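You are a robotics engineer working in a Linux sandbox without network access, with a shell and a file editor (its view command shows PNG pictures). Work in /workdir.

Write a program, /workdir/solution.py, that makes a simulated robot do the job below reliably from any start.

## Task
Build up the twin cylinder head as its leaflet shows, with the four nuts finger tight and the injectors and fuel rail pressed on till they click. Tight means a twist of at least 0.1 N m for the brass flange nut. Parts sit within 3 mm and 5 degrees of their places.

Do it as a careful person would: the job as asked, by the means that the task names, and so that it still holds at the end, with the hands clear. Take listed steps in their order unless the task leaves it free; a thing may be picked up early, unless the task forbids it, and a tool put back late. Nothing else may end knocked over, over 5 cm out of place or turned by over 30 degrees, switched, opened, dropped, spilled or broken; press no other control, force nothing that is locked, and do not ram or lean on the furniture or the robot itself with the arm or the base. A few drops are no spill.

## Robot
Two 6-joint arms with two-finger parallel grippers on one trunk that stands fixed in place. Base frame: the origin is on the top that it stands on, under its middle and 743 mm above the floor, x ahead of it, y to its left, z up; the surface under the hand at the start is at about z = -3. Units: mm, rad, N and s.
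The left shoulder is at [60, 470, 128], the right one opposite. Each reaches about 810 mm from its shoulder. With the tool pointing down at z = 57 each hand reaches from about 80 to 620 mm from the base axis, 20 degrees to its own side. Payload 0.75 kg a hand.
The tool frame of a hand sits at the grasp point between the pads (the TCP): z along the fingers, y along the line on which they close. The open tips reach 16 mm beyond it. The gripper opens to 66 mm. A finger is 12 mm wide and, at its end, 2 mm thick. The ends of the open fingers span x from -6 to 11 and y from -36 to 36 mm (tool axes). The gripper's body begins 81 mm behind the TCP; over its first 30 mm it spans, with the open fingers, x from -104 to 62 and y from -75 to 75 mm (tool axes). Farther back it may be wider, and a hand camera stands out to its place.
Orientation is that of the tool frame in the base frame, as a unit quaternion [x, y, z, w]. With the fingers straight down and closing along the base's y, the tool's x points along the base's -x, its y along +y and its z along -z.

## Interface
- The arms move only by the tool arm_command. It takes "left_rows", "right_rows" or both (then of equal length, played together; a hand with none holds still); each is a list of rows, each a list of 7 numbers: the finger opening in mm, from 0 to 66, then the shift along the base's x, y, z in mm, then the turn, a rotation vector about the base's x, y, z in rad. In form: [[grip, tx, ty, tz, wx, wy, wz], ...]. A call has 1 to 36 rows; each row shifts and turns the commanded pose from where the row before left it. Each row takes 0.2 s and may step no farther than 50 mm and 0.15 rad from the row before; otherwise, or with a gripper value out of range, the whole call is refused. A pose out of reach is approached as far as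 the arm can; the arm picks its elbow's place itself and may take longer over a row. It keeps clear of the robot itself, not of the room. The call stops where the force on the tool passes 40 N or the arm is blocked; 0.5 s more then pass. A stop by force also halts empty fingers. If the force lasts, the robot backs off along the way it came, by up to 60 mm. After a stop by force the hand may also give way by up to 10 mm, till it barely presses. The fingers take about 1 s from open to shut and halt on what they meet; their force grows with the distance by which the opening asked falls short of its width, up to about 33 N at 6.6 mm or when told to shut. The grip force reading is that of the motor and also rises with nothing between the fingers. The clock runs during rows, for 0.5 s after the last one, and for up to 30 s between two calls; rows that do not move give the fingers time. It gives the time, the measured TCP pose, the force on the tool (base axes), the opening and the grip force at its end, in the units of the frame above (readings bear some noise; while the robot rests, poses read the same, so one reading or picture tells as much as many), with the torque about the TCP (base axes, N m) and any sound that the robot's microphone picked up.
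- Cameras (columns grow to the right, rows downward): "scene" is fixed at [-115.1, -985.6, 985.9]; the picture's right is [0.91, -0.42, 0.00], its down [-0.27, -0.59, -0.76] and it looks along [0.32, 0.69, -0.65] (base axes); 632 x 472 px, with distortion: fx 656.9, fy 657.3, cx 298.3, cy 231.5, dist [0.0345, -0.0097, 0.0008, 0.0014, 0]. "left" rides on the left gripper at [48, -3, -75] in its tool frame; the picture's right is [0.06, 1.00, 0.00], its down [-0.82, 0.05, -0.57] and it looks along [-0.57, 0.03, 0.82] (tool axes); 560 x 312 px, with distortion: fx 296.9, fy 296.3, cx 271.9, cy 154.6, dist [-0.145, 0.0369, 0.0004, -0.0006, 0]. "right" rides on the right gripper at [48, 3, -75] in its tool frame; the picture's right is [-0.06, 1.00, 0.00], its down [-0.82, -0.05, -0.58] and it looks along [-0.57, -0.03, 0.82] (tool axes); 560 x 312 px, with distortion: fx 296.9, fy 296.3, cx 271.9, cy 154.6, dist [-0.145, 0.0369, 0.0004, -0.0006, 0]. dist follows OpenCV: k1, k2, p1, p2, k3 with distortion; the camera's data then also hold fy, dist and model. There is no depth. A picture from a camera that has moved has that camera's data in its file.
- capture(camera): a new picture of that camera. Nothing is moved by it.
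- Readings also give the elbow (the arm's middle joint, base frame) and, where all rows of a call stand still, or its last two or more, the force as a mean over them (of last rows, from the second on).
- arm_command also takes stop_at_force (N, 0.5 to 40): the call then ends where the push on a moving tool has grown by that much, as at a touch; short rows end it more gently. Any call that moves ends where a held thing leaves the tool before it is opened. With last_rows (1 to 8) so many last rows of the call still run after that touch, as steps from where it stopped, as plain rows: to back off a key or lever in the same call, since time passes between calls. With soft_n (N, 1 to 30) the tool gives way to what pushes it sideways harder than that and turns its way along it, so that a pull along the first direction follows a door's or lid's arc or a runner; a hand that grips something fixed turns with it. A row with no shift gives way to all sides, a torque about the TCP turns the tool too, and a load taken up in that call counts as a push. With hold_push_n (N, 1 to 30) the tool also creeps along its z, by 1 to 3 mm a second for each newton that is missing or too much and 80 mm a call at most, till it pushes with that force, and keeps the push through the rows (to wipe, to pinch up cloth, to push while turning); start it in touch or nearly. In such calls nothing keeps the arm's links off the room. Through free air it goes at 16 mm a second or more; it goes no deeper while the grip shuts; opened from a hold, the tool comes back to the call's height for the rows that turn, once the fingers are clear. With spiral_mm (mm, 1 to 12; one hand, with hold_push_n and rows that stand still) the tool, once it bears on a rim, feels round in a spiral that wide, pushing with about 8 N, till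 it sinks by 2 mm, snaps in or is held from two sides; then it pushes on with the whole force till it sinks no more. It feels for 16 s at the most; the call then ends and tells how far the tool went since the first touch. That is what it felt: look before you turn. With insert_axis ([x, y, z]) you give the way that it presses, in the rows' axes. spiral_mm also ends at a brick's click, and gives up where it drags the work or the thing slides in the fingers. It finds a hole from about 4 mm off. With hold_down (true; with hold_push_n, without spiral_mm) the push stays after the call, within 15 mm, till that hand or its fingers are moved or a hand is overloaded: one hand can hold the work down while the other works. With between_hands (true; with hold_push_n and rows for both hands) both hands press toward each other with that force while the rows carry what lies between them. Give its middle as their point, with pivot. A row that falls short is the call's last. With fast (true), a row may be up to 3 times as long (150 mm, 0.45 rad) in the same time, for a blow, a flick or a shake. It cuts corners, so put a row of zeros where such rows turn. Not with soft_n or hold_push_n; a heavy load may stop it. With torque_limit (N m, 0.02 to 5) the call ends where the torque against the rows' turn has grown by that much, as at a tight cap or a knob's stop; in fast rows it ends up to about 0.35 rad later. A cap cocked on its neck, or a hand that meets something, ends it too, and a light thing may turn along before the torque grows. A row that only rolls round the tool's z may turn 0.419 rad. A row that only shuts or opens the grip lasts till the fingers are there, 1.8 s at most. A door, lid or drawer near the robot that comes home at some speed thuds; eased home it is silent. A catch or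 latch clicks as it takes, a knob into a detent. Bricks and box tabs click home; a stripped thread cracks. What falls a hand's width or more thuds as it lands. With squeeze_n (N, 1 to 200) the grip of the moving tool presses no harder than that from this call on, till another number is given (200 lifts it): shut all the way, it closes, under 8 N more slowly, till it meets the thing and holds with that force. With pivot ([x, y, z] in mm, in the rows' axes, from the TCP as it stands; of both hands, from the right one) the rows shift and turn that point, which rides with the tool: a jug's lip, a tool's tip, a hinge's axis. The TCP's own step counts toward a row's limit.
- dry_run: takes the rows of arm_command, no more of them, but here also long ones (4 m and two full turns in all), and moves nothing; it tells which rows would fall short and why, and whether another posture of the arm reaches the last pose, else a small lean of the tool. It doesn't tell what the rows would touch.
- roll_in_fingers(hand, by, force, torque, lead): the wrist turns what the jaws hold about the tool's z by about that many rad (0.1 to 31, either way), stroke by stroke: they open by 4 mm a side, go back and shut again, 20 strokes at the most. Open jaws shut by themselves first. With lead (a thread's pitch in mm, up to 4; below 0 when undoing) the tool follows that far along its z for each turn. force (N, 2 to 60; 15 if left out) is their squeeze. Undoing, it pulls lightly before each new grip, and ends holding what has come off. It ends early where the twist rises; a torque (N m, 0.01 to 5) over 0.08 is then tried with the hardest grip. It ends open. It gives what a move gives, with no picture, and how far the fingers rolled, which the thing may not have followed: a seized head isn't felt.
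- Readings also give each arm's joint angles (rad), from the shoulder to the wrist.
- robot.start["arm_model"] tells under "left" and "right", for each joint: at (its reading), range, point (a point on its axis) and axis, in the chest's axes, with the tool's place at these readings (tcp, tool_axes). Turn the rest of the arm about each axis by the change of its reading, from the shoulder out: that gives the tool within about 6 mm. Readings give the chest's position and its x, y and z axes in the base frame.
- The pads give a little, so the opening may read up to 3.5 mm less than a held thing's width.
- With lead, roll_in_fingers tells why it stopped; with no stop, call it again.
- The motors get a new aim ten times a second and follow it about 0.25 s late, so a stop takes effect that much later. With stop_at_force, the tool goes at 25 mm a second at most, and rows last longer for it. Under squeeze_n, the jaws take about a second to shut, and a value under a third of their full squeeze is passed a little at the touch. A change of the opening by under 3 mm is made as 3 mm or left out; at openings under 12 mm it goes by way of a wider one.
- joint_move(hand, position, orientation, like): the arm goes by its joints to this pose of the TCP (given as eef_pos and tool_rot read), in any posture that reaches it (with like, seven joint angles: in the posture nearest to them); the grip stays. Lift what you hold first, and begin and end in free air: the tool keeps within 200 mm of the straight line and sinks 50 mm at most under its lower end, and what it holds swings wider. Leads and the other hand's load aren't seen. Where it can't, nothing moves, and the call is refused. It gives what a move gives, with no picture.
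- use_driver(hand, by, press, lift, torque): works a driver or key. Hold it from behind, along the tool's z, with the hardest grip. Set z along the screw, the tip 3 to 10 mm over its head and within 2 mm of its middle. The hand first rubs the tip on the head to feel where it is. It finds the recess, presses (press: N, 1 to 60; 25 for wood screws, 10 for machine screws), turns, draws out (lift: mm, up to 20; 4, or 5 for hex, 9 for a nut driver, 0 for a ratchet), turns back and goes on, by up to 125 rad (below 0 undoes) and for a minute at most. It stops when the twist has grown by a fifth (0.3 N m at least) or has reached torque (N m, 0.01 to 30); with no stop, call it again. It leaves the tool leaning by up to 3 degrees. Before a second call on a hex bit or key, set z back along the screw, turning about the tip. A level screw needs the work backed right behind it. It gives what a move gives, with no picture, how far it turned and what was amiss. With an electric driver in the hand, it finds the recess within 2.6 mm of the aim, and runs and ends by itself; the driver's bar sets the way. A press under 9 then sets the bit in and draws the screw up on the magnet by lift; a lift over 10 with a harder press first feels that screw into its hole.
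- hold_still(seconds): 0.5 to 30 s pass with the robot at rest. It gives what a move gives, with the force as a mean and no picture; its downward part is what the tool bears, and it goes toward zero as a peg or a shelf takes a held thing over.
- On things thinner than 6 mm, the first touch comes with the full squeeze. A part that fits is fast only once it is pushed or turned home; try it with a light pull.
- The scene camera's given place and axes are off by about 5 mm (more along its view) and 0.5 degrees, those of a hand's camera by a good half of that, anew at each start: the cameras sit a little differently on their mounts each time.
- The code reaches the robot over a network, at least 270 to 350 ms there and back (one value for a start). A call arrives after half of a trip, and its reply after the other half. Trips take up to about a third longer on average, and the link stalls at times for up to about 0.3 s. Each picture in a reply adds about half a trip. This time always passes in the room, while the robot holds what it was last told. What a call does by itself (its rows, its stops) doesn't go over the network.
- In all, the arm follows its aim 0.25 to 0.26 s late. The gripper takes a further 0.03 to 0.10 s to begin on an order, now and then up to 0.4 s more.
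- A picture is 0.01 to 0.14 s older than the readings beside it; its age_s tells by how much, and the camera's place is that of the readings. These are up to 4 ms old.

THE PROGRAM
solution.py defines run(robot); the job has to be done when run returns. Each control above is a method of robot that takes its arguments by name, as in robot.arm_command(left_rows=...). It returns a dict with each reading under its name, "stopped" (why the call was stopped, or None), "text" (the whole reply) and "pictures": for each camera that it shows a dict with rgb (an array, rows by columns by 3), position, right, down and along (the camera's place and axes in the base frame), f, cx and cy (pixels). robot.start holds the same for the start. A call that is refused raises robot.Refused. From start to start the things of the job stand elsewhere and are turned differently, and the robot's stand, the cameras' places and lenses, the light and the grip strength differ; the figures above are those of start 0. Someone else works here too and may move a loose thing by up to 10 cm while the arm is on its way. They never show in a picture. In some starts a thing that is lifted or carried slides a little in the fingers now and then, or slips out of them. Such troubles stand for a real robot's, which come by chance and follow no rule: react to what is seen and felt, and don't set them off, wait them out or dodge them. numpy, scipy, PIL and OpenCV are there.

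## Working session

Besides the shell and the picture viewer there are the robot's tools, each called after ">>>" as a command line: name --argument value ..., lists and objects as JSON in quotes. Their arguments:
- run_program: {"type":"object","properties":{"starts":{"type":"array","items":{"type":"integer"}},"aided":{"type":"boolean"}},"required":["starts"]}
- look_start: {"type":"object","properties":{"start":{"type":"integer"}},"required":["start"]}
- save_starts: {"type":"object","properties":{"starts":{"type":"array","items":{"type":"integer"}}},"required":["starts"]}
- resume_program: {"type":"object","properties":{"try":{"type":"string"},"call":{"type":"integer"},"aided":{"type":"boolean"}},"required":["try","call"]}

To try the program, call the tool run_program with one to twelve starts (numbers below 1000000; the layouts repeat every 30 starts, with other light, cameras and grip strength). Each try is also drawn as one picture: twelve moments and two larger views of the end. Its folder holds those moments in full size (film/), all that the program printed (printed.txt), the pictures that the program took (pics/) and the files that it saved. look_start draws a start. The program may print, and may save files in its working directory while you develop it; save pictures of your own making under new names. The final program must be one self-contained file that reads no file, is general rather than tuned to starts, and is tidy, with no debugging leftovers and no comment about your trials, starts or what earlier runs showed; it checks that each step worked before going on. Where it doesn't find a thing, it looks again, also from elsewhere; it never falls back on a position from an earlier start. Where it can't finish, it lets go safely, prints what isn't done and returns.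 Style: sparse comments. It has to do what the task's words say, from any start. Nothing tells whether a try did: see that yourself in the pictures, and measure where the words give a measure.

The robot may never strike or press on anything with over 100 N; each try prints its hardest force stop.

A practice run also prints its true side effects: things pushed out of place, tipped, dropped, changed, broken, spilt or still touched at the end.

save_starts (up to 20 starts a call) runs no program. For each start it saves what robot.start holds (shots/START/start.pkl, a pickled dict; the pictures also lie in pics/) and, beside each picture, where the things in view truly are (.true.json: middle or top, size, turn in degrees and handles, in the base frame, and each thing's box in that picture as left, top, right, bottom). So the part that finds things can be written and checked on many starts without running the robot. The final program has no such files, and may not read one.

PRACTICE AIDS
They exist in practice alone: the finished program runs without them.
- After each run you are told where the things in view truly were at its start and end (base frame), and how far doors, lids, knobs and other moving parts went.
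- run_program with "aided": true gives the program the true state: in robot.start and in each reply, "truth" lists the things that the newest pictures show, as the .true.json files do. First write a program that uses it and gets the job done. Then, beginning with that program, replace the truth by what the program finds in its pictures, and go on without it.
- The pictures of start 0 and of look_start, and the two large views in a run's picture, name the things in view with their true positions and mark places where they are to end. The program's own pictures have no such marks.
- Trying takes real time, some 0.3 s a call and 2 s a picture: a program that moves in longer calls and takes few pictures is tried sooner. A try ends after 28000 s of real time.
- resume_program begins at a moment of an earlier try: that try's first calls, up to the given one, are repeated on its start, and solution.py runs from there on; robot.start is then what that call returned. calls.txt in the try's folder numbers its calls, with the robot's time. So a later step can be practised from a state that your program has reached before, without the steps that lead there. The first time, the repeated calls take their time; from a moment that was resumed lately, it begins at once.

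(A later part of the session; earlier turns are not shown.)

```bash
cd /workdir && cat src/a_geom.py src/f_find.py
```

```text
"""Builds up the twin cylinder head: tappets, camshaft, caps, nuts, injectors and fuel rail."""
import collections
import contextlib
import functools
import itertools

import cv2
import numpy as np
from scipy.spatial import ConvexHull
from scipy.spatial.transform import Rotation

# ---------------------------------------------------------------- geometry

EX, EY, EZ = np.eye(3)


def turn(axis, angle):
    """Pose turned about coordinate axis 0, 1 or 2."""
    T = np.eye(4)
    i, j = (axis + 1) % 3, (axis + 2) % 3
    T[i, i] = T[j, j] = np.cos(angle)
    T[j, i] = np.sin(angle)
    T[i, j] = -T[j, i]
    return T


def shift(x=0.0, y=0.0, z=0.0):
    T = np.eye(4)
    T[:3, 3] = x, y, z
    return T


def spin(rotvec):
    T = np.eye(4)
    T[:3, :3] = cv2.Rodrigues(np.asarray(rotvec, float))[0]
    return T


def inv(T):
    out = np.eye(4)
    out[:3, :3] = T[:3, :3].T
    out[:3, 3] = -T[:3, 3] @ T[:3, :3]
    return out


def apply(T, points):
    return np.asarray(points, float) @ T[:3, :3].T + T[:3, 3]


def norm(v):
    return np.linalg.norm(v, axis=-1)


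def unit(v):
    return v / (np.linalg.norm(v, axis=-1, keepdims=True) + 1e-12)


def between(A, B):
    """Shift and rotation vector, in base axes, that lead from pose A to pose B."""
    return np.r_[B[:3, 3] - A[:3, 3], Rotation.from_matrix(B[:3, :3] @ A[:3, :3].T).as_rotvec()]


def alike(A, B, distance, angle):
    step = between(A, B)
    return norm(step[:3]) < distance and norm(step[3:]) < angle


def moved(T, step):
    out = spin(step[3:]) @ T
    out[:3, 3] = T[:3, 3] + step[:3]
    return out


def ring(radius, count, z=0.0):
    a = np.arange(count) * 2 * np.pi / count
    return np.c_[radius * np.cos(a), radius * np.sin(a), np.full(count, z)]


def grid(*axes):
    return np.stack(np.meshgrid(*axes, indexing="ij"), -1).reshape(-1, len(axes)).astype(float)


DOWN = turn(1, np.pi)

# ---------------------------------------------------------------- kinematics

SIDE = {"left": -1.0, "right": 1.0}
UPPER_ARM, ELBOW_OFFSET, FOREARM, HAND = 300.0, 59.55, 300.0, 199.8
JOINT_LOW = np.array([-2.0, -1.3, 0.45, -2.9, 0.25, -3.0])
JOINT_HIGH = np.array([1.9, 1.19, 2.75, 2.9, 2.16, 3.0])
JOINT_MID = np.array([0.8, 0.4, 1.1, 0.0, 1.6, 0.0])
SHOULDER_TORQUE = 10.7
TIP_X, TIP_Z, OPEN = 3.0, 16.0, 66.0


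def joint_high(q):
    """Upper limits of the joints; stretched out, an arm must stop short of the trunk."""
    reach = ELBOW_OFFSET * np.cos(q[..., 1]) + UPPER_ARM * np.sin(q[..., 1]) + FOREARM * np.sin(q[..., 1] + q[..., 2])
    return JOINT_HIGH - np.multiply.outer(np.interp(reach, (330, 420), (0, 0.34)), np.eye(6)[0])


class Kinematics:
    """One arm: the model that its readings follow, and the true one as far as it is calibrated."""

    def __init__(self, hand, chest, mount):
        self.side = SIDE[hand]
        self.shoulder = np.array([60.0, -470.0 * self.side, chest[2]])
        self.mount = mount
        self.mat = np.float32([95, 105, 90])  # the mat's colour to this arm's camera
        x, y, z = self.shoulder
        # kind (shift, turn, joint), axis, nominal value or joint number, spread of its error
        self.chain = [
            ("s", 0, x, 1.0), ("s", 1, y, 1.0), ("s", 2, z, 1.0), ("t", 0, 0, .004), ("t", 1, 0, .004),
            ("j", 2, 0, .04), ("t", 0, 0, .004),
            ("j", 1, 1, .015), ("s", 0, ELBOW_OFFSET, 0.5), ("s", 1, 0, 0.5), ("s", 2, UPPER_ARM, 0.7),
            ("t", 0, 0, .003), ("t", 2, 0, .003),
            ("j", 1, 2, .015), ("t", 0, 0, .003), ("s", 2, FOREARM, 0.7),
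            ("j", 2, 3, .04), ("t", 0, 0, .004),
            ("j", 1, 4, .04), ("t", 0, 0, .005), ("s", 0, 0, 0.3), ("s", 1, 0, 0.3), ("s", 2, HAND, 1.0),
            ("j", 2, 5, .04)]
        self.tool_at = len(self.chain)
        self.chain += [("s", a, 0, 2.0) for a in range(3)] + [("t", a, 0, .004) for a in range(3)]
        # After the chain's errors come each joint's gain error and its sag under gravity.
        self.spread = np.r_[[c[3] for c in self.chain], [.004] * 6, [1e-5, .006, .005, .001, .0015, 1e-5]]
        self.error = np.zeros(len(self.spread))
        self.joint_rows = [i for i, c in enumerate(self.chain) if c[0] == "j"]

    def frames(self, q):
        """Elbow, wrist and tool as the readings have them."""
        s = self.side
        elbow = shift(*self.shoulder) @ turn(2, s * q[0]) @ turn(1, q[1]) @ shift(ELBOW_OFFSET, 0, UPPER_ARM)
        wrist = elbow @ turn(1, q[2]) @ shift(z=FOREARM)
        return elbow, wrist, wrist @ turn(2, s * q[3]) @ turn(1, q[4]) @ turn(2, s * q[5]) @ shift(z=HAND)

    def read_pose(self, q):
        return self.frames(q)[2]

    def read_joints(self, T):
        """Joint readings for one pose as read, or for many."""
        x, y, z = np.moveaxis(T[..., :3, 3] - HAND * T[..., :3, 2] - self.shoulder, -1, 0)
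        upper, crank = np.hypot(ELBOW_OFFSET, UPPER_ARM), np.arctan2(ELBOW_OFFSET, UPPER_ARM)
        c = np.clip((x * x + y * y + z * z - upper ** 2 - FOREARM ** 2) / (2 * upper * FOREARM), -0.84, 0.97)
        bend, heading = np.arccos(c), np.arctan2(y, x)
        lift = np.arctan2(np.hypot(x, y), z) - np.arctan2(FOREARM * np.sin(bend), upper + FOREARM * c)
        M = Rotation.from_euler("zy", -np.stack([heading, lift + bend], -1)).as_matrix() @ T[..., :3, :3]
        s = self.side
        return np.stack([s * heading, lift - crank, bend + crank, s * np.arctan2(M[..., 1, 2], M[..., 0, 2]),
                         np.arccos(np.clip(M[..., 2, 2], -1, 1)), s * np.arctan2(M[..., 2, 1], -M[..., 2, 0])], -1)

    def strain(self, T):
        """How awkward each of these true poses is; infinite where it is out of reach."""
        q = self.read_joints(T) - self.error[self.joint_rows]
        room = (np.minimum(q - JOINT_LOW, joint_high(q) - q) / [0.1, 0.1, 0.3, 1.2, 0.3, 0.3]).min(-1)
        stretch = np.maximum(0.9 - q[..., 2], 0)  # a nearly straight arm holds its height badly
        return np.where(room > 0.1, 3 * np.maximum(1 - room, 0) ** 2 + 30 * stretch ** 2, np.inf)

    def overload(self, T, weight):
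        """By how many N m the shoulder is too weak to lift a weight at each of these true poses."""
        lift = self.read_joints(T)[..., 1]
        elbow = ELBOW_OFFSET * np.cos(lift) + UPPER_ARM * np.sin(lift)
        tool, wrist = (norm(T[..., :2, 3] - back * T[..., :2, 2] - self.shoulder[:2]) for back in (0, HAND))
        torque = (0.5 * tool + 1.1 * wrist + 0.9 * elbow) / 120 + weight * tool / 1000
        return np.maximum(torque - SHOULDER_TORQUE, 0) * (weight > 0)

    def loads(self, q):
        """Each joint's load under gravity, near 1 with the arm stretched out."""
        elbow, wrist, tool = self.frames(np.r_[0, q[1:]])
        e, w = elbow[0, 3] - self.shoulder[0], wrist[0, 3] - self.shoulder[0]
        g = w + 100 * tool[0, 2]
        pull = np.array([-tool[1, 2], tool[0, 2], 0])
        return np.array([0, (g + .6 * w + .9 * e) / 900, (g + .6 * w - 1.6 * e) / 480, self.side * wrist[:3, 2] @ pull,
                         (wrist @ turn(2, self.side * q[3]))[:3, 1] @ pull, 0])

    def true_poses(self, q, twists=False):
        """True tool and camera; on request also how the camera moves with each error."""
        n, load = len(self.chain), self.loads(q)
        true_q = q + self.error[n:n + 6] * (q - JOINT_MID) + self.error[n + 6:] * load
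        T, ways, origins = np.eye(4), np.zeros((n, 3)), np.zeros((n, 3))
        for i, (kind, axis, value, _) in enumerate(self.chain):
            if i == self.tool_at:
                tool, T = T, T @ shift(*self.mount[:3, 3])
            sign = self.side if kind == "j" and axis == 2 else 1.0
            amount = sign * ((true_q[value] if kind == "j" else value) + self.error[i])
            ways[i], origins[i] = sign * T[:3, axis], T[:3, 3]
            T = shift(*(amount * ways[i])) @ T if kind == "s" else T @ turn(axis, amount)
        camera = T @ shift(*-self.mount[:3, 3]) @ self.mount
        if not twists:
            return tool, camera
        slides = np.array([[c[0] == "s"] for c in self.chain])
        tw = np.where(slides, np.c_[ways, 0 * ways], np.c_[np.cross(origins, ways), ways])
        joints = tw[self.joint_rows]
        return tool, camera, np.vstack([tw, joints * (q - JOINT_MID)[:, None], joints * load[:, None]])

    def true_pose(self, q):
        return self.true_poses(q)[0]

    def solve(self, T, rounds=4):
        """Joint readings at which the tool truly has pose T, or comes near it."""
        aim = T
        for _ in range(rounds):
            q = self.read_joints(aim)
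            aim = T @ inv(self.true_pose(q)) @ self.read_pose(q)
        q = self.read_joints(aim)
        return np.clip(q, JOINT_LOW, joint_high(q))

    def raised(self, q, height, reach):
        """The same posture with the tool at least so high and the wrist no farther out than reach."""
        _, wrist, tool = self.frames(q)
        rise = max(height - tool[2, 3], 0)
        x, y, z = wrist[:3, 3] - self.shoulder
        inward = max(1 - min(reach, np.sqrt(max(590 ** 2 - (z + rise) ** 2, 0))) / np.hypot(x, y), 0)
        change = self.read_joints(shift(-inward * x, -inward * y, rise) @ tool) - q
        q = q + (change + np.pi) % (2 * np.pi) - np.pi
        return np.clip(q, JOINT_LOW, joint_high(q))

    def jacobian(self, q):
        here = self.read_pose(q)
        return np.array([between(here, self.read_pose(q + 1e-5 * e)) for e in np.eye(6)]).T / 1e-5


# ---------------------------------------------------------------- finding parts

ROOM_LOW, ROOM_HIGH, CELL = np.array([-60.0, -760.0]), np.array([844.0, 760.0]), 2.0
ROOM_XY = np.stack(np.meshgrid(*(np.arange(a, b, CELL) for a, b in zip(ROOM_LOW, ROOM_HIGH)), indexing="ij"), -1)


def mosaic(pictures, tone, z):
    """Plan of a tone at the level z, mostly from the steepest views of each spot."""
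    xs, ys = (np.arange(a + 1.5 * CELL, b, 4 * CELL) for a, b in zip(ROOM_LOW, ROOM_HIGH))
    points = grid(xs, ys, [z]).reshape(len(xs), len(ys), 3)
    total, count = 0.0, 1e-3
    for picture in pictures:
        coarse = np.dstack([picture.project(points), unit(picture.eye - points)[..., 2] ** 4])
        u, v, weight = cv2.split(cv2.resize(coarse.astype(np.float32), None, fx=4, fy=4))
        total = total + weight * cv2.remap(picture.tones[tone], u, v, cv2.INTER_LINEAR) / 255
        count = count + weight * cv2.remap(picture.clear, u, v, cv2.INTER_NEAREST)
    return total / count


def grow(image, mm):
    cells = 2 * int(round(mm / CELL)) + 1
    return cv2.dilate(image, cv2.getStructuringElement(cv2.MORPH_ELLIPSE, (cells, cells)))


def cells(points):
    index = np.rint((np.clip(points[..., :2], ROOM_LOW, ROOM_HIGH - CELL) - ROOM_LOW) / CELL).astype(np.int32)
    return index[..., 0], index[..., 1]


def stamp(heights, shape, pose):
    """Raise a height map to the top of a shape."""
    rows, columns = cells(apply(pose, shape.corners))
    box = np.s_[rows.min():rows.max() + 1, columns.min():columns.max() + 1]
    top = shape.heights(pose, ROOM_XY[box].reshape(-1, 2))
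    heights[box] = np.maximum(heights[box], top.reshape(heights[box].shape))


def footprint(points, half):
    patch = np.zeros((2 * half + 1,) * 2, np.float32)
    patch[tuple((points[:, :2] / CELL + half).round().astype(int).T)] = 1
    return cv2.morphologyEx(patch, cv2.MORPH_CLOSE, np.ones((5, 5)))


def likeness(shape, pictures, pose):
    return np.mean([agreement(shape, picture, pose) for picture in pictures])


def locate(kind, pictures, poses, reach, spread=None, keep=2):
    """Likeness and pose of the best fit near any of these poses."""
    fits = []
    for pose in search(kind.shape, pictures, poses, reach, [EX, EY], keep):
        for _ in range(2):
            pose = refine(kind.shape, pictures, pose, kind.freedom(pose, spread))
        fits.append((likeness(kind.shape, pictures, pose), pose))
    return max(fits, key=lambda fit: fit[0])


def locate_seated(kind, pictures, seat):
    """The same for a part on its seat, unless it is plainly better seen over it, square or cocked."""
    middle, tilt = shift(*kind.shape.middle), 4 / kind.shape.radius
    cocked = [np.eye(4)] + [middle @ spin(way) @ inv(middle) for way in ring(tilt, 6 if tilt > 0.15 else 4)]
    spread = (0.6, 0.6, 2, max(kind.lying[3], 0.03), 0.03, 0.05)
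    yaws = np.arange(36 if isinstance(kind, Injector) else 1) * np.pi / 18
    low = locate(kind, pictures, [shift(z=z) @ seat @ turn(2, yaw) for z in (0, 2) for yaw in yaws], 1.5, spread)
    raised = [shift(z=z) @ seat @ T for z in np.arange(4, kind.entry + 3, 2) for T in cocked]
    high = locate(kind, pictures, raised, 2.5, spread, 4)
    score, pose = high if high[0] > 1.15 * low[0] else low
    return score, kind.polish(pictures, pose)


def locate_gripped(shape, picture, pose):
    """The pose of a part on which the fingers have just closed."""
    axes = picture.tool[:3, :3]
    along = unit(np.cross(axes[:, 1], EZ))
    freedom = np.c_[leeway((.25, .5, .25, .03, .005, .02), axes), np.r_[1.5 * along, 0, 0, 0]]
    fits = [refine(shape, [picture], shift(*distance * along) @ pose, freedom) for distance in (0, -1.5, 1.5)]
    return fits[np.argmax([crispness(shape, picture, fit) for fit in fits] * np.array([1.1, 1, 1]))]


def locate_held(shape, picture, pose, sag):
    """The same pose again, unless the part has plainly slid (down, or along sag in tool axes) or even pivoted."""
    axes, tip = picture.tool[:3, :3], picture.tool @ shift(TIP_X, 0, TIP_Z - 4)
    tight = leeway((.25, .25, .25, .005, .005, .005), axes)
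    ways = np.array([sag, -axes[2]]) * [1, 0, 1] @ axes.T
    sliding = np.c_[tight * [3, 1, 3, 1, 1, 1], 2 * np.c_[ways, 0 * ways].T]
    pivoting = np.c_[sliding, 0.03 * np.r_[np.cross(axes[:, 1], apply(pose, shape.middle) - tip[:3, 3]), axes[:, 1]]]
    angles = both(*np.arange(0, 0.25 + shape.radius / 800, 2.3 / max(shape.radius, 30)))
    pivoted = [tip @ turn(1, angle) @ inv(tip) @ pose for angle in angles]
    fits = [(crispness(shape, picture, refine(shape, [picture], pose, tight, (2, 2))), pose)]
    for poses, freedom, doubt in ([pose], sliding, 0.12), (pivoted, pivoting, 0.17):
        for start in search(shape, [picture], poses, 10, ways, 3) + [pose]:
            fit = refine(shape, [picture], start, freedom)
            angle = norm(between(pose, fit)[3:])
            fits.append((crispness(shape, picture, fit) - doubt - 20 * angle / max(shape.radius, 50), fit))
    return max(fits, key=lambda fit: fit[0])[1]


class Survey:
    """Pictures of the bench, and what can be found in them."""

    def __init__(self, head, pictures):
        self.head, self.pictures, self.casting = head, pictures, head_shape(head.size)
        self.bare = (mosaic(pictures, MAT, head.bench) > 0.3).astype(np.uint8)
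        self.cradle = self.find_cradle()
        on_mat = cv2.blur(self.bare.astype(np.float32), (45, 45)) > 0.08
        on_mat[cells(apply(self.cradle, grid(np.arange(-140, 140), np.arange(-100, 100), [0])))] = True
        on_mat[norm(ROOM_XY) < 50] = False  # the trunk's foot
        self.floor = np.where(on_mat, head.bench, -np.inf)  # the level on which a part would lie
        stamp(self.floor, self.casting, head.pose)

    def find_cradle(self):
        """The camshaft's cradle, which is bolted down square to the head, off its gear end."""
        outline = np.vstack([grid(np.linspace(-117, 117, 24), both(31), [0]), grid(both(117), both(0, 10, 20), [0])])
        outward = 5 * np.trunc(outline / [117, 31, 1])
        spots = grid(np.arange(-100, 100, CELL), np.arange(170, 330, CELL), [-DECK_HEIGHT * self.head.size])
        outer, inner = (self.bare[cells(apply(self.head.pose, spots[:, None] + outline * self.head.size + step))].mean(1)
                        for step in (2 * outward, -outward))
        return self.head.pose @ shift(*spots[outer - inner > (outer - inner).max() - 0.08].mean(0))

    def guesses(self, kind, rest, level, count):
        """Places and turns at which a patch of the part's tone has its outline."""
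        faces = kind.shape.faces
        upward = faces[:, 3:6] @ rest[2, :3] > (0.6 if kind.tone == STEEL else 0.1)
        top = apply(rest, faces[upward & (faces[:, 6] == kind.tone), :3])
        plan = mosaic(self.pictures, kind.tone, level + top[:, 2].mean())
        half, steps = int((kind.shape.radius + 14) / CELL), int(kind.shape.radius / 2) + 1
        best, yaws = np.zeros_like(plan), np.zeros_like(plan)
        for yaw in np.arange(steps) * 2 * np.pi / steps:
            body = footprint(apply(turn(2, yaw) @ rest, faces[:, :3]), half)
            window = grow(body, kind.surround) / grow(body, kind.surround).sum()
            patch = cv2.blur(footprint(apply(turn(2, yaw), top), half), (3, 3))
            patch -= (patch * window).sum()
            spread = cv2.filter2D(plan ** 2, -1, window) - cv2.filter2D(plan, -1, window) ** 2
            response = cv2.filter2D(plan, -1, patch * window) / np.sqrt((spread + 0.01) * (patch ** 2 * window).sum())
            response *= 1 - cv2.filter2D(self.bare, cv2.CV_32F, body / body.sum())
            yaws[response > best] = yaw
            best = np.maximum(best, response)
        on_level = grow(np.uint8(abs(self.floor - level) < 1), 4) > 0
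        peaks = np.argwhere((best >= grow(best, 8 + kind.shape.radius / 10)) & (best > 0.15) & on_level)
        peaks = peaks[np.argsort(-best[tuple(peaks.T)])[:count]]
        return [shift(*(ROOM_LOW + CELL * peak), level) @ turn(2, yaws[tuple(peak)]) for peak in peaks]

    def witnesses(self, shape, pose, count=3):
        """The pictures with the fullest, nearest and steepest view of a shape."""
        points = apply(pose, shape.faces[::len(shape.faces) // 30 + 1, :3])
        middle, back, merits = points.mean(0), inv(self.head.pose), []
        for picture in self.pictures:
            seen = picture.sees(points)
            if seen.any():
                seen &= self.casting.unhidden(apply(back, points + 2 * EZ), apply(back, picture.eye))
            merits.append(seen.mean() ** 4 * (picture.eye[2] - middle[2]) ** 2 / norm(picture.eye - middle) ** 3)
        return [self.pictures[i] for i in np.argsort(merits)[::-1][:count] if merits[i] > 0.3 * max(merits)]

    def fit(self, kind, poses, reach):
        """The best fit near any of these poses, with its likeness in the two pictures that show it best."""
        fits = [locate(kind, [view], poses, reach) for view in self.witnesses(kind.shape, poses[0])] or [(0, poses[0])]
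        fits.sort(key=lambda fit: -fit[0])
        return np.mean([score for score, _ in fits[:2]]), fits[0][1]

    def find(self, kind, rests, earlier=None):
        """Likeness and pose of all that looks like this sort of part: on the mat, or new on the head since earlier."""
        found, shape = [], kind.shape
        yaws = (np.array([[0], [np.pi]]) + np.array([0, -1, 1]) * 5 / shape.radius).ravel()
        ledges = [self.head.at(z=z)[2, 3] for z in (PLATE_Z, PORT_Z, 0) if earlier]
        for rest, level in itertools.product(rests, [self.head.bench] + ledges):
            for guess in self.guesses(kind, rest, level, 5 if level in ledges else 8):
                poses, reach = [guess @ turn(2, yaw) @ rest for yaw in yaws], max(10, shape.radius / 2.3)
                score, pose = self.fit(kind, poses, reach)
                if level not in ledges or earlier.fit(kind, poses, reach)[0] < 0.8 * score - 0.05:
                    found.append((score, pose))
        distinct = []
        for score, pose in sorted(found, key=lambda fit: -fit[0]):
            if all(norm(apply(pose, shape.middle) - apply(other, shape.middle)) > 14 for _, other in distinct):
                distinct.append((score, pose))
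        return [(score, kind.orient(self.witnesses(shape, pose), pose)) for score, pose in distinct if score > 0.1]
```

```bash
cd /workdir && cat src/d_shape.py src/e_parts.py
```

```text
# ---------------------------------------------------------------- shapes, and fitting them to pictures

def lathe(*profile, sides=24):
    """Corners of a body of revolution about z, from (radius, height) pairs."""
    return np.vstack([ring(radius, sides, z) for radius, z in profile])


class Shape:
    """Convex solids and rims of holes, sampled along their edges and over their faces."""

    def __init__(self, size, solids, rims=(), spacing=2.0):
        hulls = [ConvexHull(points * size) for points, _ in solids]
        self.planes = [np.unique(h.equations.round(4), axis=0) for h in hulls]
        self.solids = [h.points[h.vertices] for h in hulls]
        self.corners = np.vstack(self.solids)
        self.middle = (self.corners.min(0) + self.corners.max(0)) / 2
        self.radius = norm(self.corners - self.middle).max()
        edges, tones, faces, random = [], [], [], np.random.default_rng(0)
        for number, (hull, (_, tone)) in enumerate(zip(hulls, solids)):
            normals, own = hull.equations[:, :3], []
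            for i, k in itertools.product(range(len(normals)), range(3)):
                other = hull.neighbors[i, k]
                if i < other and normals[i] @ normals[other] < 0.9999:
                    a, b = hull.points[np.delete(hull.simplices[i], k)]
                    count = int(norm(b - a) / spacing) + 1
                    own += [(a + (b - a) * (n + .5) / count, (b - a) / count, normals[i], normals[other])
                            for n in range(count)]
            own = np.array(own)
            edges.append(own[self.outside(own[:, 0], number)])
            tones += [tone] * len(edges[-1])
            a, b, c = hull.points[hull.simplices].transpose(1, 0, 2)
            area = np.cumsum(norm(np.cross(b - a, c - a)) / 2)
            which = np.searchsorted(area, np.arange(0, area[-1], 2 * spacing ** 2))
            points = np.einsum("nk,knd->nd", random.dirichlet([1, 1, 1], len(which)), np.array([a, b, c])[:, which])
            faces.append(np.c_[points, normals[which], np.full(len(which), tone)][self.outside(points, number)])
        faces = np.vstack(faces)
        for T, radius in rims:
            points = apply(T, ring(radius, 20)) * size
            normal = np.tile(T[:3, 2], (20, 1))
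            edges.append(np.stack([points, (np.roll(points, -1, 0) - np.roll(points, 1, 0)) / 2, normal, normal], 1))
            tones += [DARK] * 20
            if radius < 10:
                faces = faces[norm(faces[:, :3] - T[:3, 3] * size) > radius * size]
        self.edges, self.tones, self.faces = np.vstack(edges), np.array(tones), faces
        bend = (self.edges[:, 2] * self.edges[:, 3]).sum(1)
        self.sharp = (bend < 0.75) | (bend > 0.9999)

    def outside(self, points, number):
        return np.all([(points @ p[:, :3].T + p[:, 3]).max(1) > (0.02 if n != number else -1)
                       for n, p in enumerate(self.planes)], axis=0)

    def heights(self, pose, xy):
        """Height of the shape's top over each spot."""
        top = np.full(len(xy), -np.inf)
        for planes in self.planes:
            planes = planes @ inv(pose)
            z, upper = -(xy @ planes[:, :2].T + planes[:, 3]) / (planes[:, 2] + 1e-9), planes[:, 2] > -1e-9
            high = z[:, upper].min(1)
            top = np.where(high > z[:, ~upper].max(1), np.maximum(top, high), top)
        return top

    def unhidden(self, points, eye):
        free = np.ones(len(points), bool)
        for planes in self.planes:
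            near = points @ planes[:, :3].T + planes[:, 3] + 0.1
            rate = (eye - points) @ planes[:, :3].T
            crossing = -near / (rate + 1e-9)
            free &= np.where(rate < 0, crossing, 0).max(1) > np.where(rate < 0, 1, crossing).min(1)
        return free

    def seen_edges(self, picture, pose):
        """Points, steps and weights of the edge pieces that a picture would show."""
        eye = apply(inv(pose), picture.eye)
        views = unit(eye - self.edges[:, :1])
        facing = (self.edges[:, 2:] * views).sum(2)
        front = facing > 0
        lit = (front & ((2 * facing[..., None] * self.edges[:, 2:] - views) @ pose[2, :3] > 0.2)).any(1)
        shown = np.flatnonzero((front[:, 0] != front[:, 1]) | (front[:, 0] & self.sharp))
        shown = shown[self.unhidden(self.edges[shown, 0], eye)]
        return self.edges[shown, 0], self.edges[shown, 1], np.where(lit | (self.tones != STEEL), 1, 0.3)[shown]

    def seen_faces(self, picture, pose):
        """Points, tones and weights of the surface; metal shows its tone only where it mirrors the lights."""
        eye = apply(inv(pose), picture.eye)
        points, normals, tones = self.faces[:, :3], self.faces[:, 3:6], self.faces[:, 6].astype(int)
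        views = unit(eye - points)
        facing = (views * normals).sum(1)
        lit = (2 * facing[:, None] * normals - views) @ pose[2, :3] > 0.3
        weights = facing * np.where(lit, 1, np.array([0.02, 0.3, 0.3, 1, 1])[tones]) * np.where(tones == DARK, 0.4, 1)
        shown = np.flatnonzero(facing > 0.3)
        shown = shown[self.unhidden(points[shown], eye)]
        return points[shown], tones[shown], weights[shown]


def trace(picture, pose, points, steps):
    """Pixels, normals and lengths of edge pieces."""
    uv = picture.project(apply(pose, points))
    along = picture.project(apply(pose, points + 0.1 * steps)) - uv
    longest = 1.2 * picture.focal[0] * norm(steps) / norm(apply(pose, points) - picture.eye)
    return uv, unit(along)[:, ::-1] * [1, -1], np.minimum(10 * norm(along), longest)


def agreement(shape, picture, pose, shifts=np.zeros((1, 3)), slack=1, most=400):
    """How well a picture shows the shape at each shifted pose (0 to 1)."""
    points, steps, worth = shape.seen_edges(picture, pose)
    _, normals, lengths = trace(picture, pose, points, steps)
    ways = np.round(np.arctan2(normals[:, 1], normals[:, 0]) * WAYS / np.pi).astype(int) % WAYS
    faces, tones, weights = shape.seen_faces(picture, pose)
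    maps, shares = evidence(picture, slack), []
    height, width = picture.clear.shape
    for spots, layers, weight in (faces, WAYS + tones, weights), (points, ways, worth * lengths):
        some = np.searchsorted(np.cumsum(weight), (np.arange(most) + 0.5) * weight.sum() / most)
        some, weight = np.unique(some[some < len(spots)], return_counts=True)
        spots = apply(pose, spots[some])
        uv = picture.project(spots)
        slope = np.stack([picture.project(spots + e) - uv for e in np.eye(3)], -1).astype(np.float32)
        u, v = ((uv[:, i, None] + 0.5 + slope[:, i] @ shifts.T).astype(np.int32) for i in (0, 1))
        cells = np.clip(v, 0, height - 1) * width + np.clip(u, 0, width - 1)
        in_view = weight @ picture.clear.ravel()[cells] / most
        shares.append(weight @ maps.ravel()[cells + layers[some, None] * height * width] / 255 / most
                      / np.maximum(in_view, 0.3))
    return shares[1] * (0.25 + 0.75 * shares[0])


def edge_offsets(picture, uv, normals, reach):
    """Distance and contrast of the likeliest edge along each normal."""
    offsets = np.arange(-reach - 1, reach + 1.01, 0.5)
    at = uv[:, None] + normals[:, None] * offsets[:, None]
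    side = (normals[:, ::-1] * [1, -1])[:, None]
    values = sum(sample(picture.smooth, at + s * side) for s in (-1, 0, 1)) / 3
    slope = norm(values[:, 2:] - values[:, :-2]) / (values.mean((1, 2))[:, None] + 40)
    offsets = offsets[1:-1]
    peak = np.pad((slope[:, 1:-1] >= slope[:, :-2]) & (slope[:, 1:-1] > slope[:, 2:]), ((0, 0), (1, 1)))
    peak &= sample(picture.clear, at[:, 1:-1]) > 0.99
    merit = peak * slope / (slope + 0.15) * np.exp(-(offsets / reach) ** 2)
    rows, best = np.arange(len(uv)), np.clip(merit.argmax(1), 1, len(offsets) - 2)
    a, b, c = (slope[rows, best + i] for i in (-1, 0, 1))
    return offsets[best] + 0.25 * np.clip((c - a) / (2 * b - a - c + 1e-9), -1, 1), b * peak[rows, best]


def crispness(shape, picture, pose, focus=None):
    """The share of the shape's edges in view that lie right on an edge of the picture."""
    points, steps, worth = shape.seen_edges(picture, pose)
    uv, normals, lengths = trace(picture, pose, points, steps)
    miss, contrast = edge_offsets(picture, uv, normals, 3)
    weights = (focus(points) if focus else worth) * lengths * sample(picture.clear, uv)
    return weights @ (np.minimum(contrast / 0.12, 1) * np.exp(-miss ** 2 / 2)) / (weights.sum() + 1e-6)


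def leeway(spread, axes=np.eye(3)):
    """Columns of the moves by which a pose may be off: along three axes and about them."""
    return np.kron(np.eye(2), axes) * spread


def edge_equations(shape, picture, pose, reach):
    """For each edge piece: how it moves with the pose, how far it misses its edge in the picture, and its weight."""
    points, steps, worth = shape.seen_edges(picture, pose)
    uv, normals, lengths = trace(picture, pose, points, steps)
    misses, contrast = edge_offsets(picture, uv, normals, reach)
    points = apply(pose, points)
    slope = np.stack([((picture.project(points + 0.01 * e) - uv) * normals).sum(1) for e in np.eye(3)], 1) * 100
    weights = worth * lengths * np.minimum(contrast / 0.15, 1) ** 2
    return np.c_[slope, np.cross(points - apply(pose, shape.middle), slope), misses, weights / (10 + weights.sum() / 20)]


def refine(shape, pictures, pose, freedom, reaches=(5, 4, 3, 2, 2)):
    """Move a pose, within its freedom, till the shape's edges lie on those of the pictures."""
    total = np.zeros(freedom.shape[1])
    for reach in reaches:
        equations = np.vstack([edge_equations(shape, picture, pose, reach) for picture in pictures])
        rows, misses, weights = equations[:, :6] @ freedom, equations[:, 6], equations[:, 7]
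        step = 0 * total
        for width in (0.8 * reach, 0.5 * reach, 0.35 * reach):
            weighted = rows.T * weights / (1 + ((misses - rows @ step) / width) ** 2) ** 2
            step = np.linalg.solve(weighted @ rows + np.eye(len(total)), weighted @ misses - total)
        total += step
        step, middle = freedom @ step, apply(pose, shape.middle)
        pose = shift(*(middle + step[:3])) @ spin(step[3:]) @ shift(*-middle) @ pose
    return pose


def search(shape, pictures, poses, reach, ways, keep=2):
    """The likeliest of these poses, each shifted along one or two ways by up to reach."""
    scale = pictures[0].focal[0] / norm(apply(poses[0], shape.middle) - pictures[0].eye)
    slack = int(np.clip(max(shape.radius / 25, reach / 12) * scale + 0.5, 1, 3))
    pace = 1.2 * slack / scale
    shifts = grid(*[pace * np.arange(-int(reach / pace), int(reach / pace) + 1)] * len(ways)) @ ways
    shifts = shifts[norm(shifts) <= reach]
    scores = np.sum([[agreement(shape, picture, pose, shifts, slack, 120) for pose in poses] for picture in pictures], 0)
    scores *= 1 - 0.05 * (norm(shifts) / reach) ** 2
    return [shift(*shifts[scores[i].argmax()]) @ poses[i] for i in np.argsort(-scores.max(1))[:keep]]


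# ---------------------------------------------------------------- the parts

Grip = collections.namedtuple("Grip", "pose width cost seats shallow")
QUARTER = np.pi / 2
PLATE_Z, CAM_HEIGHT, STUD_TOP, STUD_X, PEDESTAL_Y = -67.0, 28.7, 55.0, 23.1, 94.0
PORT_X, PORT_Y, PORT_Z = MARKS[-1]
BORES = (-58.9, -21.0, 21.0, 58.9)


def rod(radius, start, end, sides=24):
    return apply(turn(1, QUARTER), lathe((radius, start), (radius, end), sides=sides))


def both(*values):
    return sorted({sign * value for value in values for sign in (1, -1)})


def block(x, y, z, chamfer):
    """Corners of a box with these half sizes and all its edges chamfered."""
    return np.vstack([grid(*[both(half) for half in np.array([x, y, z]) - chamfer * (1 - way)]) for way in np.eye(3)])


def head_shape(size):
    solids = [grid(both(49.4), both(111), [PLATE_Z, 0]), grid([-95.4, -49], both(69), [PLATE_Z, PORT_Z]),
              grid([-103, 69], both(133), [-DECK_HEIGHT, PLATE_Z])]
    for y in both(PEDESTAL_Y):
        solids.append(grid(both(31), [y - 8.3, y + 8.3], [0, CAM_HEIGHT]))
        solids += [lathe((4, CAM_HEIGHT), (4, STUD_TOP), sides=8) + [x, y, 0] for x in both(STUD_X)]
    return Shape(size, [(solid, STEEL) for solid in solids], spacing=8)


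def cradle_shape(size):
    vees = [grid([x - 6, x + 6], both(24), [0, 44]) for x in both(PEDESTAL_Y)]
    return Shape(size, [(solid, STEEL) for solid in [grid(both(117), both(31), [0, 3])] + vees], spacing=8)


class Kind:
    """What a sort of part looks like, how it may lie, how it is held and where it goes."""
    name, tone, symmetry, long_axis = "", STEEL, 1, 0
    enough, enough_seated = 0.3, 0.2  # likeness from which a fit is believed
    surround = 8.0  # width of the band round it that lacks its tone
    usual_rests, plain_rests, bench_rests = 1, 3, 3  # how many of its rests are common, told apart from afar, and used
    lying = (4, 4, 1, 0.007, 0.007, 0.1)  # how far a guess of its pose may be off: along, across, up, and about these
    entry = release = 0.0  # heights over its seat at which it meets the head, and is let go
    weight = 0.0
    play = 3.0  # how far each finger opens to let it go
    tries = 4  # at setting it in, before it is put down and gripped anew
    stir, stir_above = (5.0, 4.5), 0.0  # the push down and aside that frees it, if caught so high over its place
    askew = 0.12  # turn from its seat, as measured, at which it is set in anew

    def __init__(self, size):
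        self.size = size
        self.entry, self.release, self.weight = size * self.entry, size * self.release, size ** 3 * self.weight
        self.twins = np.array([turn(2, 2 * np.pi * i / self.symmetry) for i in range(self.symmetry)])
        self.shape, self.seats, self.rests, self.grips = None, [], [], []

    def freedom(self, pose, spread=None):
        way = pose[:3, self.long_axis]
        return leeway(spread or self.lying, turn(2, np.arctan2(way[1], way[0]))[:3, :3])

    def polish(self, pictures, pose):
        """Improve a fitted pose by what is peculiar to the sort."""
        return pose

    def orient(self, pictures, pose):
        """Tell apart the ways of lying that look much alike."""
        return pose

    def add_rest(self, turned, gap=0.0):
        middle, low = apply(turned, self.shape.middle), apply(turned, self.shape.corners)[:, 2].min()
        self.rests.append(shift(-middle[0], -middle[1], gap * self.size - low) @ turned)

    def add_seat(self, x, y, z, yaw=0.0):
        self.seats.append(shift(*(self.size * np.array([x, y, z]))) @ turn(2, yaw))

    def add_grips(self, point, width, depth, leans, yaw=0.0, sway=0.0, cost=0.0, seats=False, offset=TIP_X):
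        """Grips with the fingertips reaching depth beyond a point, leaned about the line on which they close."""
        base = shift(*(self.size * np.array(point))) @ turn(2, yaw) @ turn(0, sway)
        for lean, flip in itertools.product(leans, (0, np.pi)):
            pose = base @ turn(1, lean) @ DOWN @ turn(2, flip) @ shift(-offset, 0, depth - TIP_Z)
            self.grips.append(Grip(pose, width * self.size, cost, seats, depth < 0))


class Stand(Kind):
    """The bolted block with two holes, which is only to be kept clear of."""
    enough = 0.5

    def __init__(self, size):
        super().__init__(size)
        holes = [(shift(x, 0, 17.5), 7.3) for x in both(28.5)]
        self.shape = Shape(size, [(grid(both(50), both(17.3), [0, 17.5]), STEEL)], holes, 4)
        self.add_rest(np.eye(4))


class Tappet(Kind):
    name, symmetry, enough, entry, release = "tappet", 24, 0.4, 16.0, 5.5
    plain_rests, tries, lying = 2, 2, (4, 4, 1, 0.007, 0.007, 0.02)

    def __init__(self, size):
        super().__init__(size)
        self.shape = Shape(size, [(lathe((15.85, 0), (15.85, 25.5)), STEEL)], [(shift(z=26), 12.7)], 2.5)
        for tilt in 0, QUARTER, np.pi:
            self.add_rest(turn(1, tilt))
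        for y in BORES:
            self.add_seat(0, y, -16)
        self.add_grips((0, 0, 18), 31.7, 5, (0, 0.2, 0.4, 0.6), seats=True)
        self.add_grips((0, 0, 14), 31.7, 5, QUARTER * np.array([0.5, 1, 1.5, 2]))


class Camshaft(Kind):
    name, surround, entry, release = "camshaft", 0.0, 16.0, -1.0
    usual_rests, bench_rests, weight, play, askew, stir_above = 2, 1, 5.0, 8.0, 0.07, 7.0
    lying = (4, 4, 3, 0.2, 0.03, 0.05)

    def __init__(self, size):
        super().__init__(size)
        solids = [(rod(10.45, -125, 116.3), DARK), (rod(31.5, -140.2, -124.6), DARK),
                  (rod(15.8, -108.7, -104.4), STEEL), (rod(12.5, -104.4, -84.2), STEEL),
                  (rod(15.8, -84.2, -80.2), STEEL), (rod(12.5, 85, 108.1), STEEL)]
        for x, nose in zip(BORES, (-0.89, 0.89, -1.51, 1.51)):
            lobe = np.vstack([rod(15.75, x - 6.85, x + 6.85), rod(6.45, x - 6.85, x + 6.85) + 17 * EZ])
            solids.append((apply(turn(0, nose), lobe), STEEL))
        self.shape = Shape(size, solids, spacing=4)
        self.add_rest(turn(1, 0.078))
        self.add_rest(np.eye(4), 8)
        self.add_seat(0, 0, CAM_HEIGHT, -QUARTER)
        # Pinched across two lobes, with the fingertips on the shaft, it hangs in balance; by one lobe, it may droop.
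        self.add_grips((-40, 0, 0), 51.6, -10.45 * size, both(0, 0.15, 0.3, 0.45, 0.6, 0.75), QUARTER, seats=True)
        for (x, side), sway in itertools.product(zip(BORES, (-1, 1)), (0.38, 0.62)):
            self.add_grips((x, 0, 0), 32, 8, both(0, 0.25, 0.5), sway=side * sway, cost=10 * size ** 8, seats=True)

    def polish(self, pictures, pose):
        def on_nose(points):
            return abs(norm(points[:, 1:]) / self.size - 21) < 4.5

        rolls = np.linspace(-0.4, 0.4, 41)
        merits = sum(np.array([crispness(self.shape, picture, pose @ turn(0, roll), on_nose) for roll in rolls])
                     for picture in pictures)
        return pose @ turn(0, np.average(rolls, weights=np.exp(60 * merits - 12 * rolls ** 2)))


class Cap(Kind):
    name, symmetry, enough, entry, release = "cap", 2, 0.45, STUD_TOP - CAM_HEIGHT, 10.0

    def __init__(self, size):
        super().__init__(size)
        end = lathe((8.95, 0), (8.95, 18.7))
        self.shape = Shape(size, [(np.vstack([end + 23 * EX, end - 23 * EX]), STEEL)],
                           [(shift(x, 0, 18.7), 4.55) for x in both(STUD_X)], 2.5)
        for tilt in 0, QUARTER, np.pi:
            self.add_rest(turn(0, tilt))
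        for y in both(PEDESTAL_Y):
            self.add_seat(0, y, CAM_HEIGHT)
        for sway in both(0, 0.15, 0.3):
            self.add_grips((0, 0, 14), 17.9, 6, (0, 0.2, 0.4), sway=sway, cost=12 * abs(sway), seats=abs(sway) < 0.2)
            self.add_grips((0, 0, 14), 17.9, 6, (0.6, 0.8), sway=sway, cost=4 * abs(sway))


class Nut(Kind):
    name, tone, symmetry, enough, entry, release = "nut", BRASS, 6, 0.24, 7.6, 7.6

    def __init__(self, size):
        super().__init__(size)
        solids = [(lathe((8.45, 0), (8.45, 1.2)), BRASS), (lathe((7.3, 1.2), (7.3, 12.7), sides=6), BRASS)]
        self.shape = Shape(size, solids, [(shift(z=12.7), 4.45), (DOWN, 4.45)], 1.2)
        for tilt in 0, 1.77, np.pi:
            self.add_rest(turn(0, tilt))
        for y, x in itertools.product(both(PEDESTAL_Y), both(STUD_X)):
            self.add_seat(x, y, CAM_HEIGHT + 18.7)
        self.add_grips((0, 0, 9), 12.7, 4.5, [0], seats=True, offset=0)
        self.add_grips((0, 0, 9), 12.7, 3, (0.3, 0.55, 0.785))


class Injector(Kind):
    name, tone, long_axis, enough, entry, release = "injector", GREEN, 2, 0.22, 16.0, 2.0
    usual_rests, stir, lying = 2, (10.0, 1.5), (4, 4, 1.5, 0.015, 0.015, 0.1)

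    def __init__(self, size):
        super().__init__(size)
        seals = [(lathe((6.75, z - 0.9), (6.75, z + 0.9)), DARK) for z in (7, 60.9)]
        self.shape = Shape(size, [(lathe((9.7, 15.8), (10.6, 17.2), (10.6, 44.3), (8.05, 52)), GREEN),
                                  (lathe((5.15, 0), (6.6, 2), (6.6, 64.3), (5.15, 66.3)), STEEL),
                                  (grid([5, 19], both(5.45), [35.9, 47.7]), DARK)] + seals, spacing=2.5)
        for roll in both(QUARTER):
            self.add_rest(turn(1, QUARTER) @ turn(2, roll))
        for y in both(PORT_Y):
            self.add_seat(PORT_X, y, PORT_Z - 16, np.pi)
        self.add_grips((4.2, 0, 41.5), 29.6, 6, both(0, 0.25), QUARTER, seats=True)
        for skew in both(0, 0.15, 0.3):
            self.add_grips((4.2, 0, 41.5), 29.6, 6, both(0.8, 0.95, 1.15, 1.35, QUARTER, 1.9, 2.2), QUARTER + skew,
                           cost=3 * abs(skew))
            self.add_grips((0, 0, 23), 21.2, 5.5, both(1.35, QUARTER, 1.9, 2.2), QUARTER + skew, cost=1)
            self.add_grips((0, 0, 58), 13.2, 5, both(0.95, 1.25, QUARTER), QUARTER + skew, cost=5)

    def orient(self, pictures, pose):
        def merit(fit):
            connector = [crispness(self.shape, p, fit, lambda points: points[:, 0] > 11.5 * self.size) for p in pictures]
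            return likeness(self.shape, pictures, fit) * (0.3 + np.mean(connector)) * (1.15 if fit is pose else 1)

        if abs(pose[2, 2]) > 0.3:
            return pose
        waist = shift(z=32 * self.size)
        flips = [pose @ waist @ turn(axis, np.pi) @ inv(waist) for axis in range(3)]
        return max([pose] + [locate(self, pictures, [flip], 5)[1] for flip in flips], key=merit)


class Rail(Kind):
    name, tone, symmetry, enough_seated, entry, release = "fuel rail", RED, 2, 0.4, 12.0, 2.0

    def __init__(self, size):
        super().__init__(size)
        cups = [(lathe((11, -19.8), (11, -7)) + x * EX, RED) for x in both(PORT_Y)]
        self.shape = Shape(size, [(block(61.8, 9, 8.1, 2.6), RED), (rod(6.5, -70.2, 70.2, 6), BRASS)] + cups,
                           [(shift(x, 0, -19.8) @ DOWN, 7.3) for x in both(PORT_Y)], 3.5)
        for tilt in 1.69, 0, np.pi:
            self.add_rest(turn(0, tilt))
        self.add_seat(PORT_X, 0, 22.5, QUARTER)
        for sway in both(0, 0.12, 0.24, 0.36):
            cost = 8 * abs(sway)
            self.add_grips((0, 0, 0), 16, 4.5, both(0, 0.25, 0.5, 0.7), sway=sway - QUARTER, cost=cost, seats=not sway)
            self.add_grips((0, 0, 0), 18, 5, (0, 0.3, 0.6), sway=sway, cost=cost, seats=not sway)
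```

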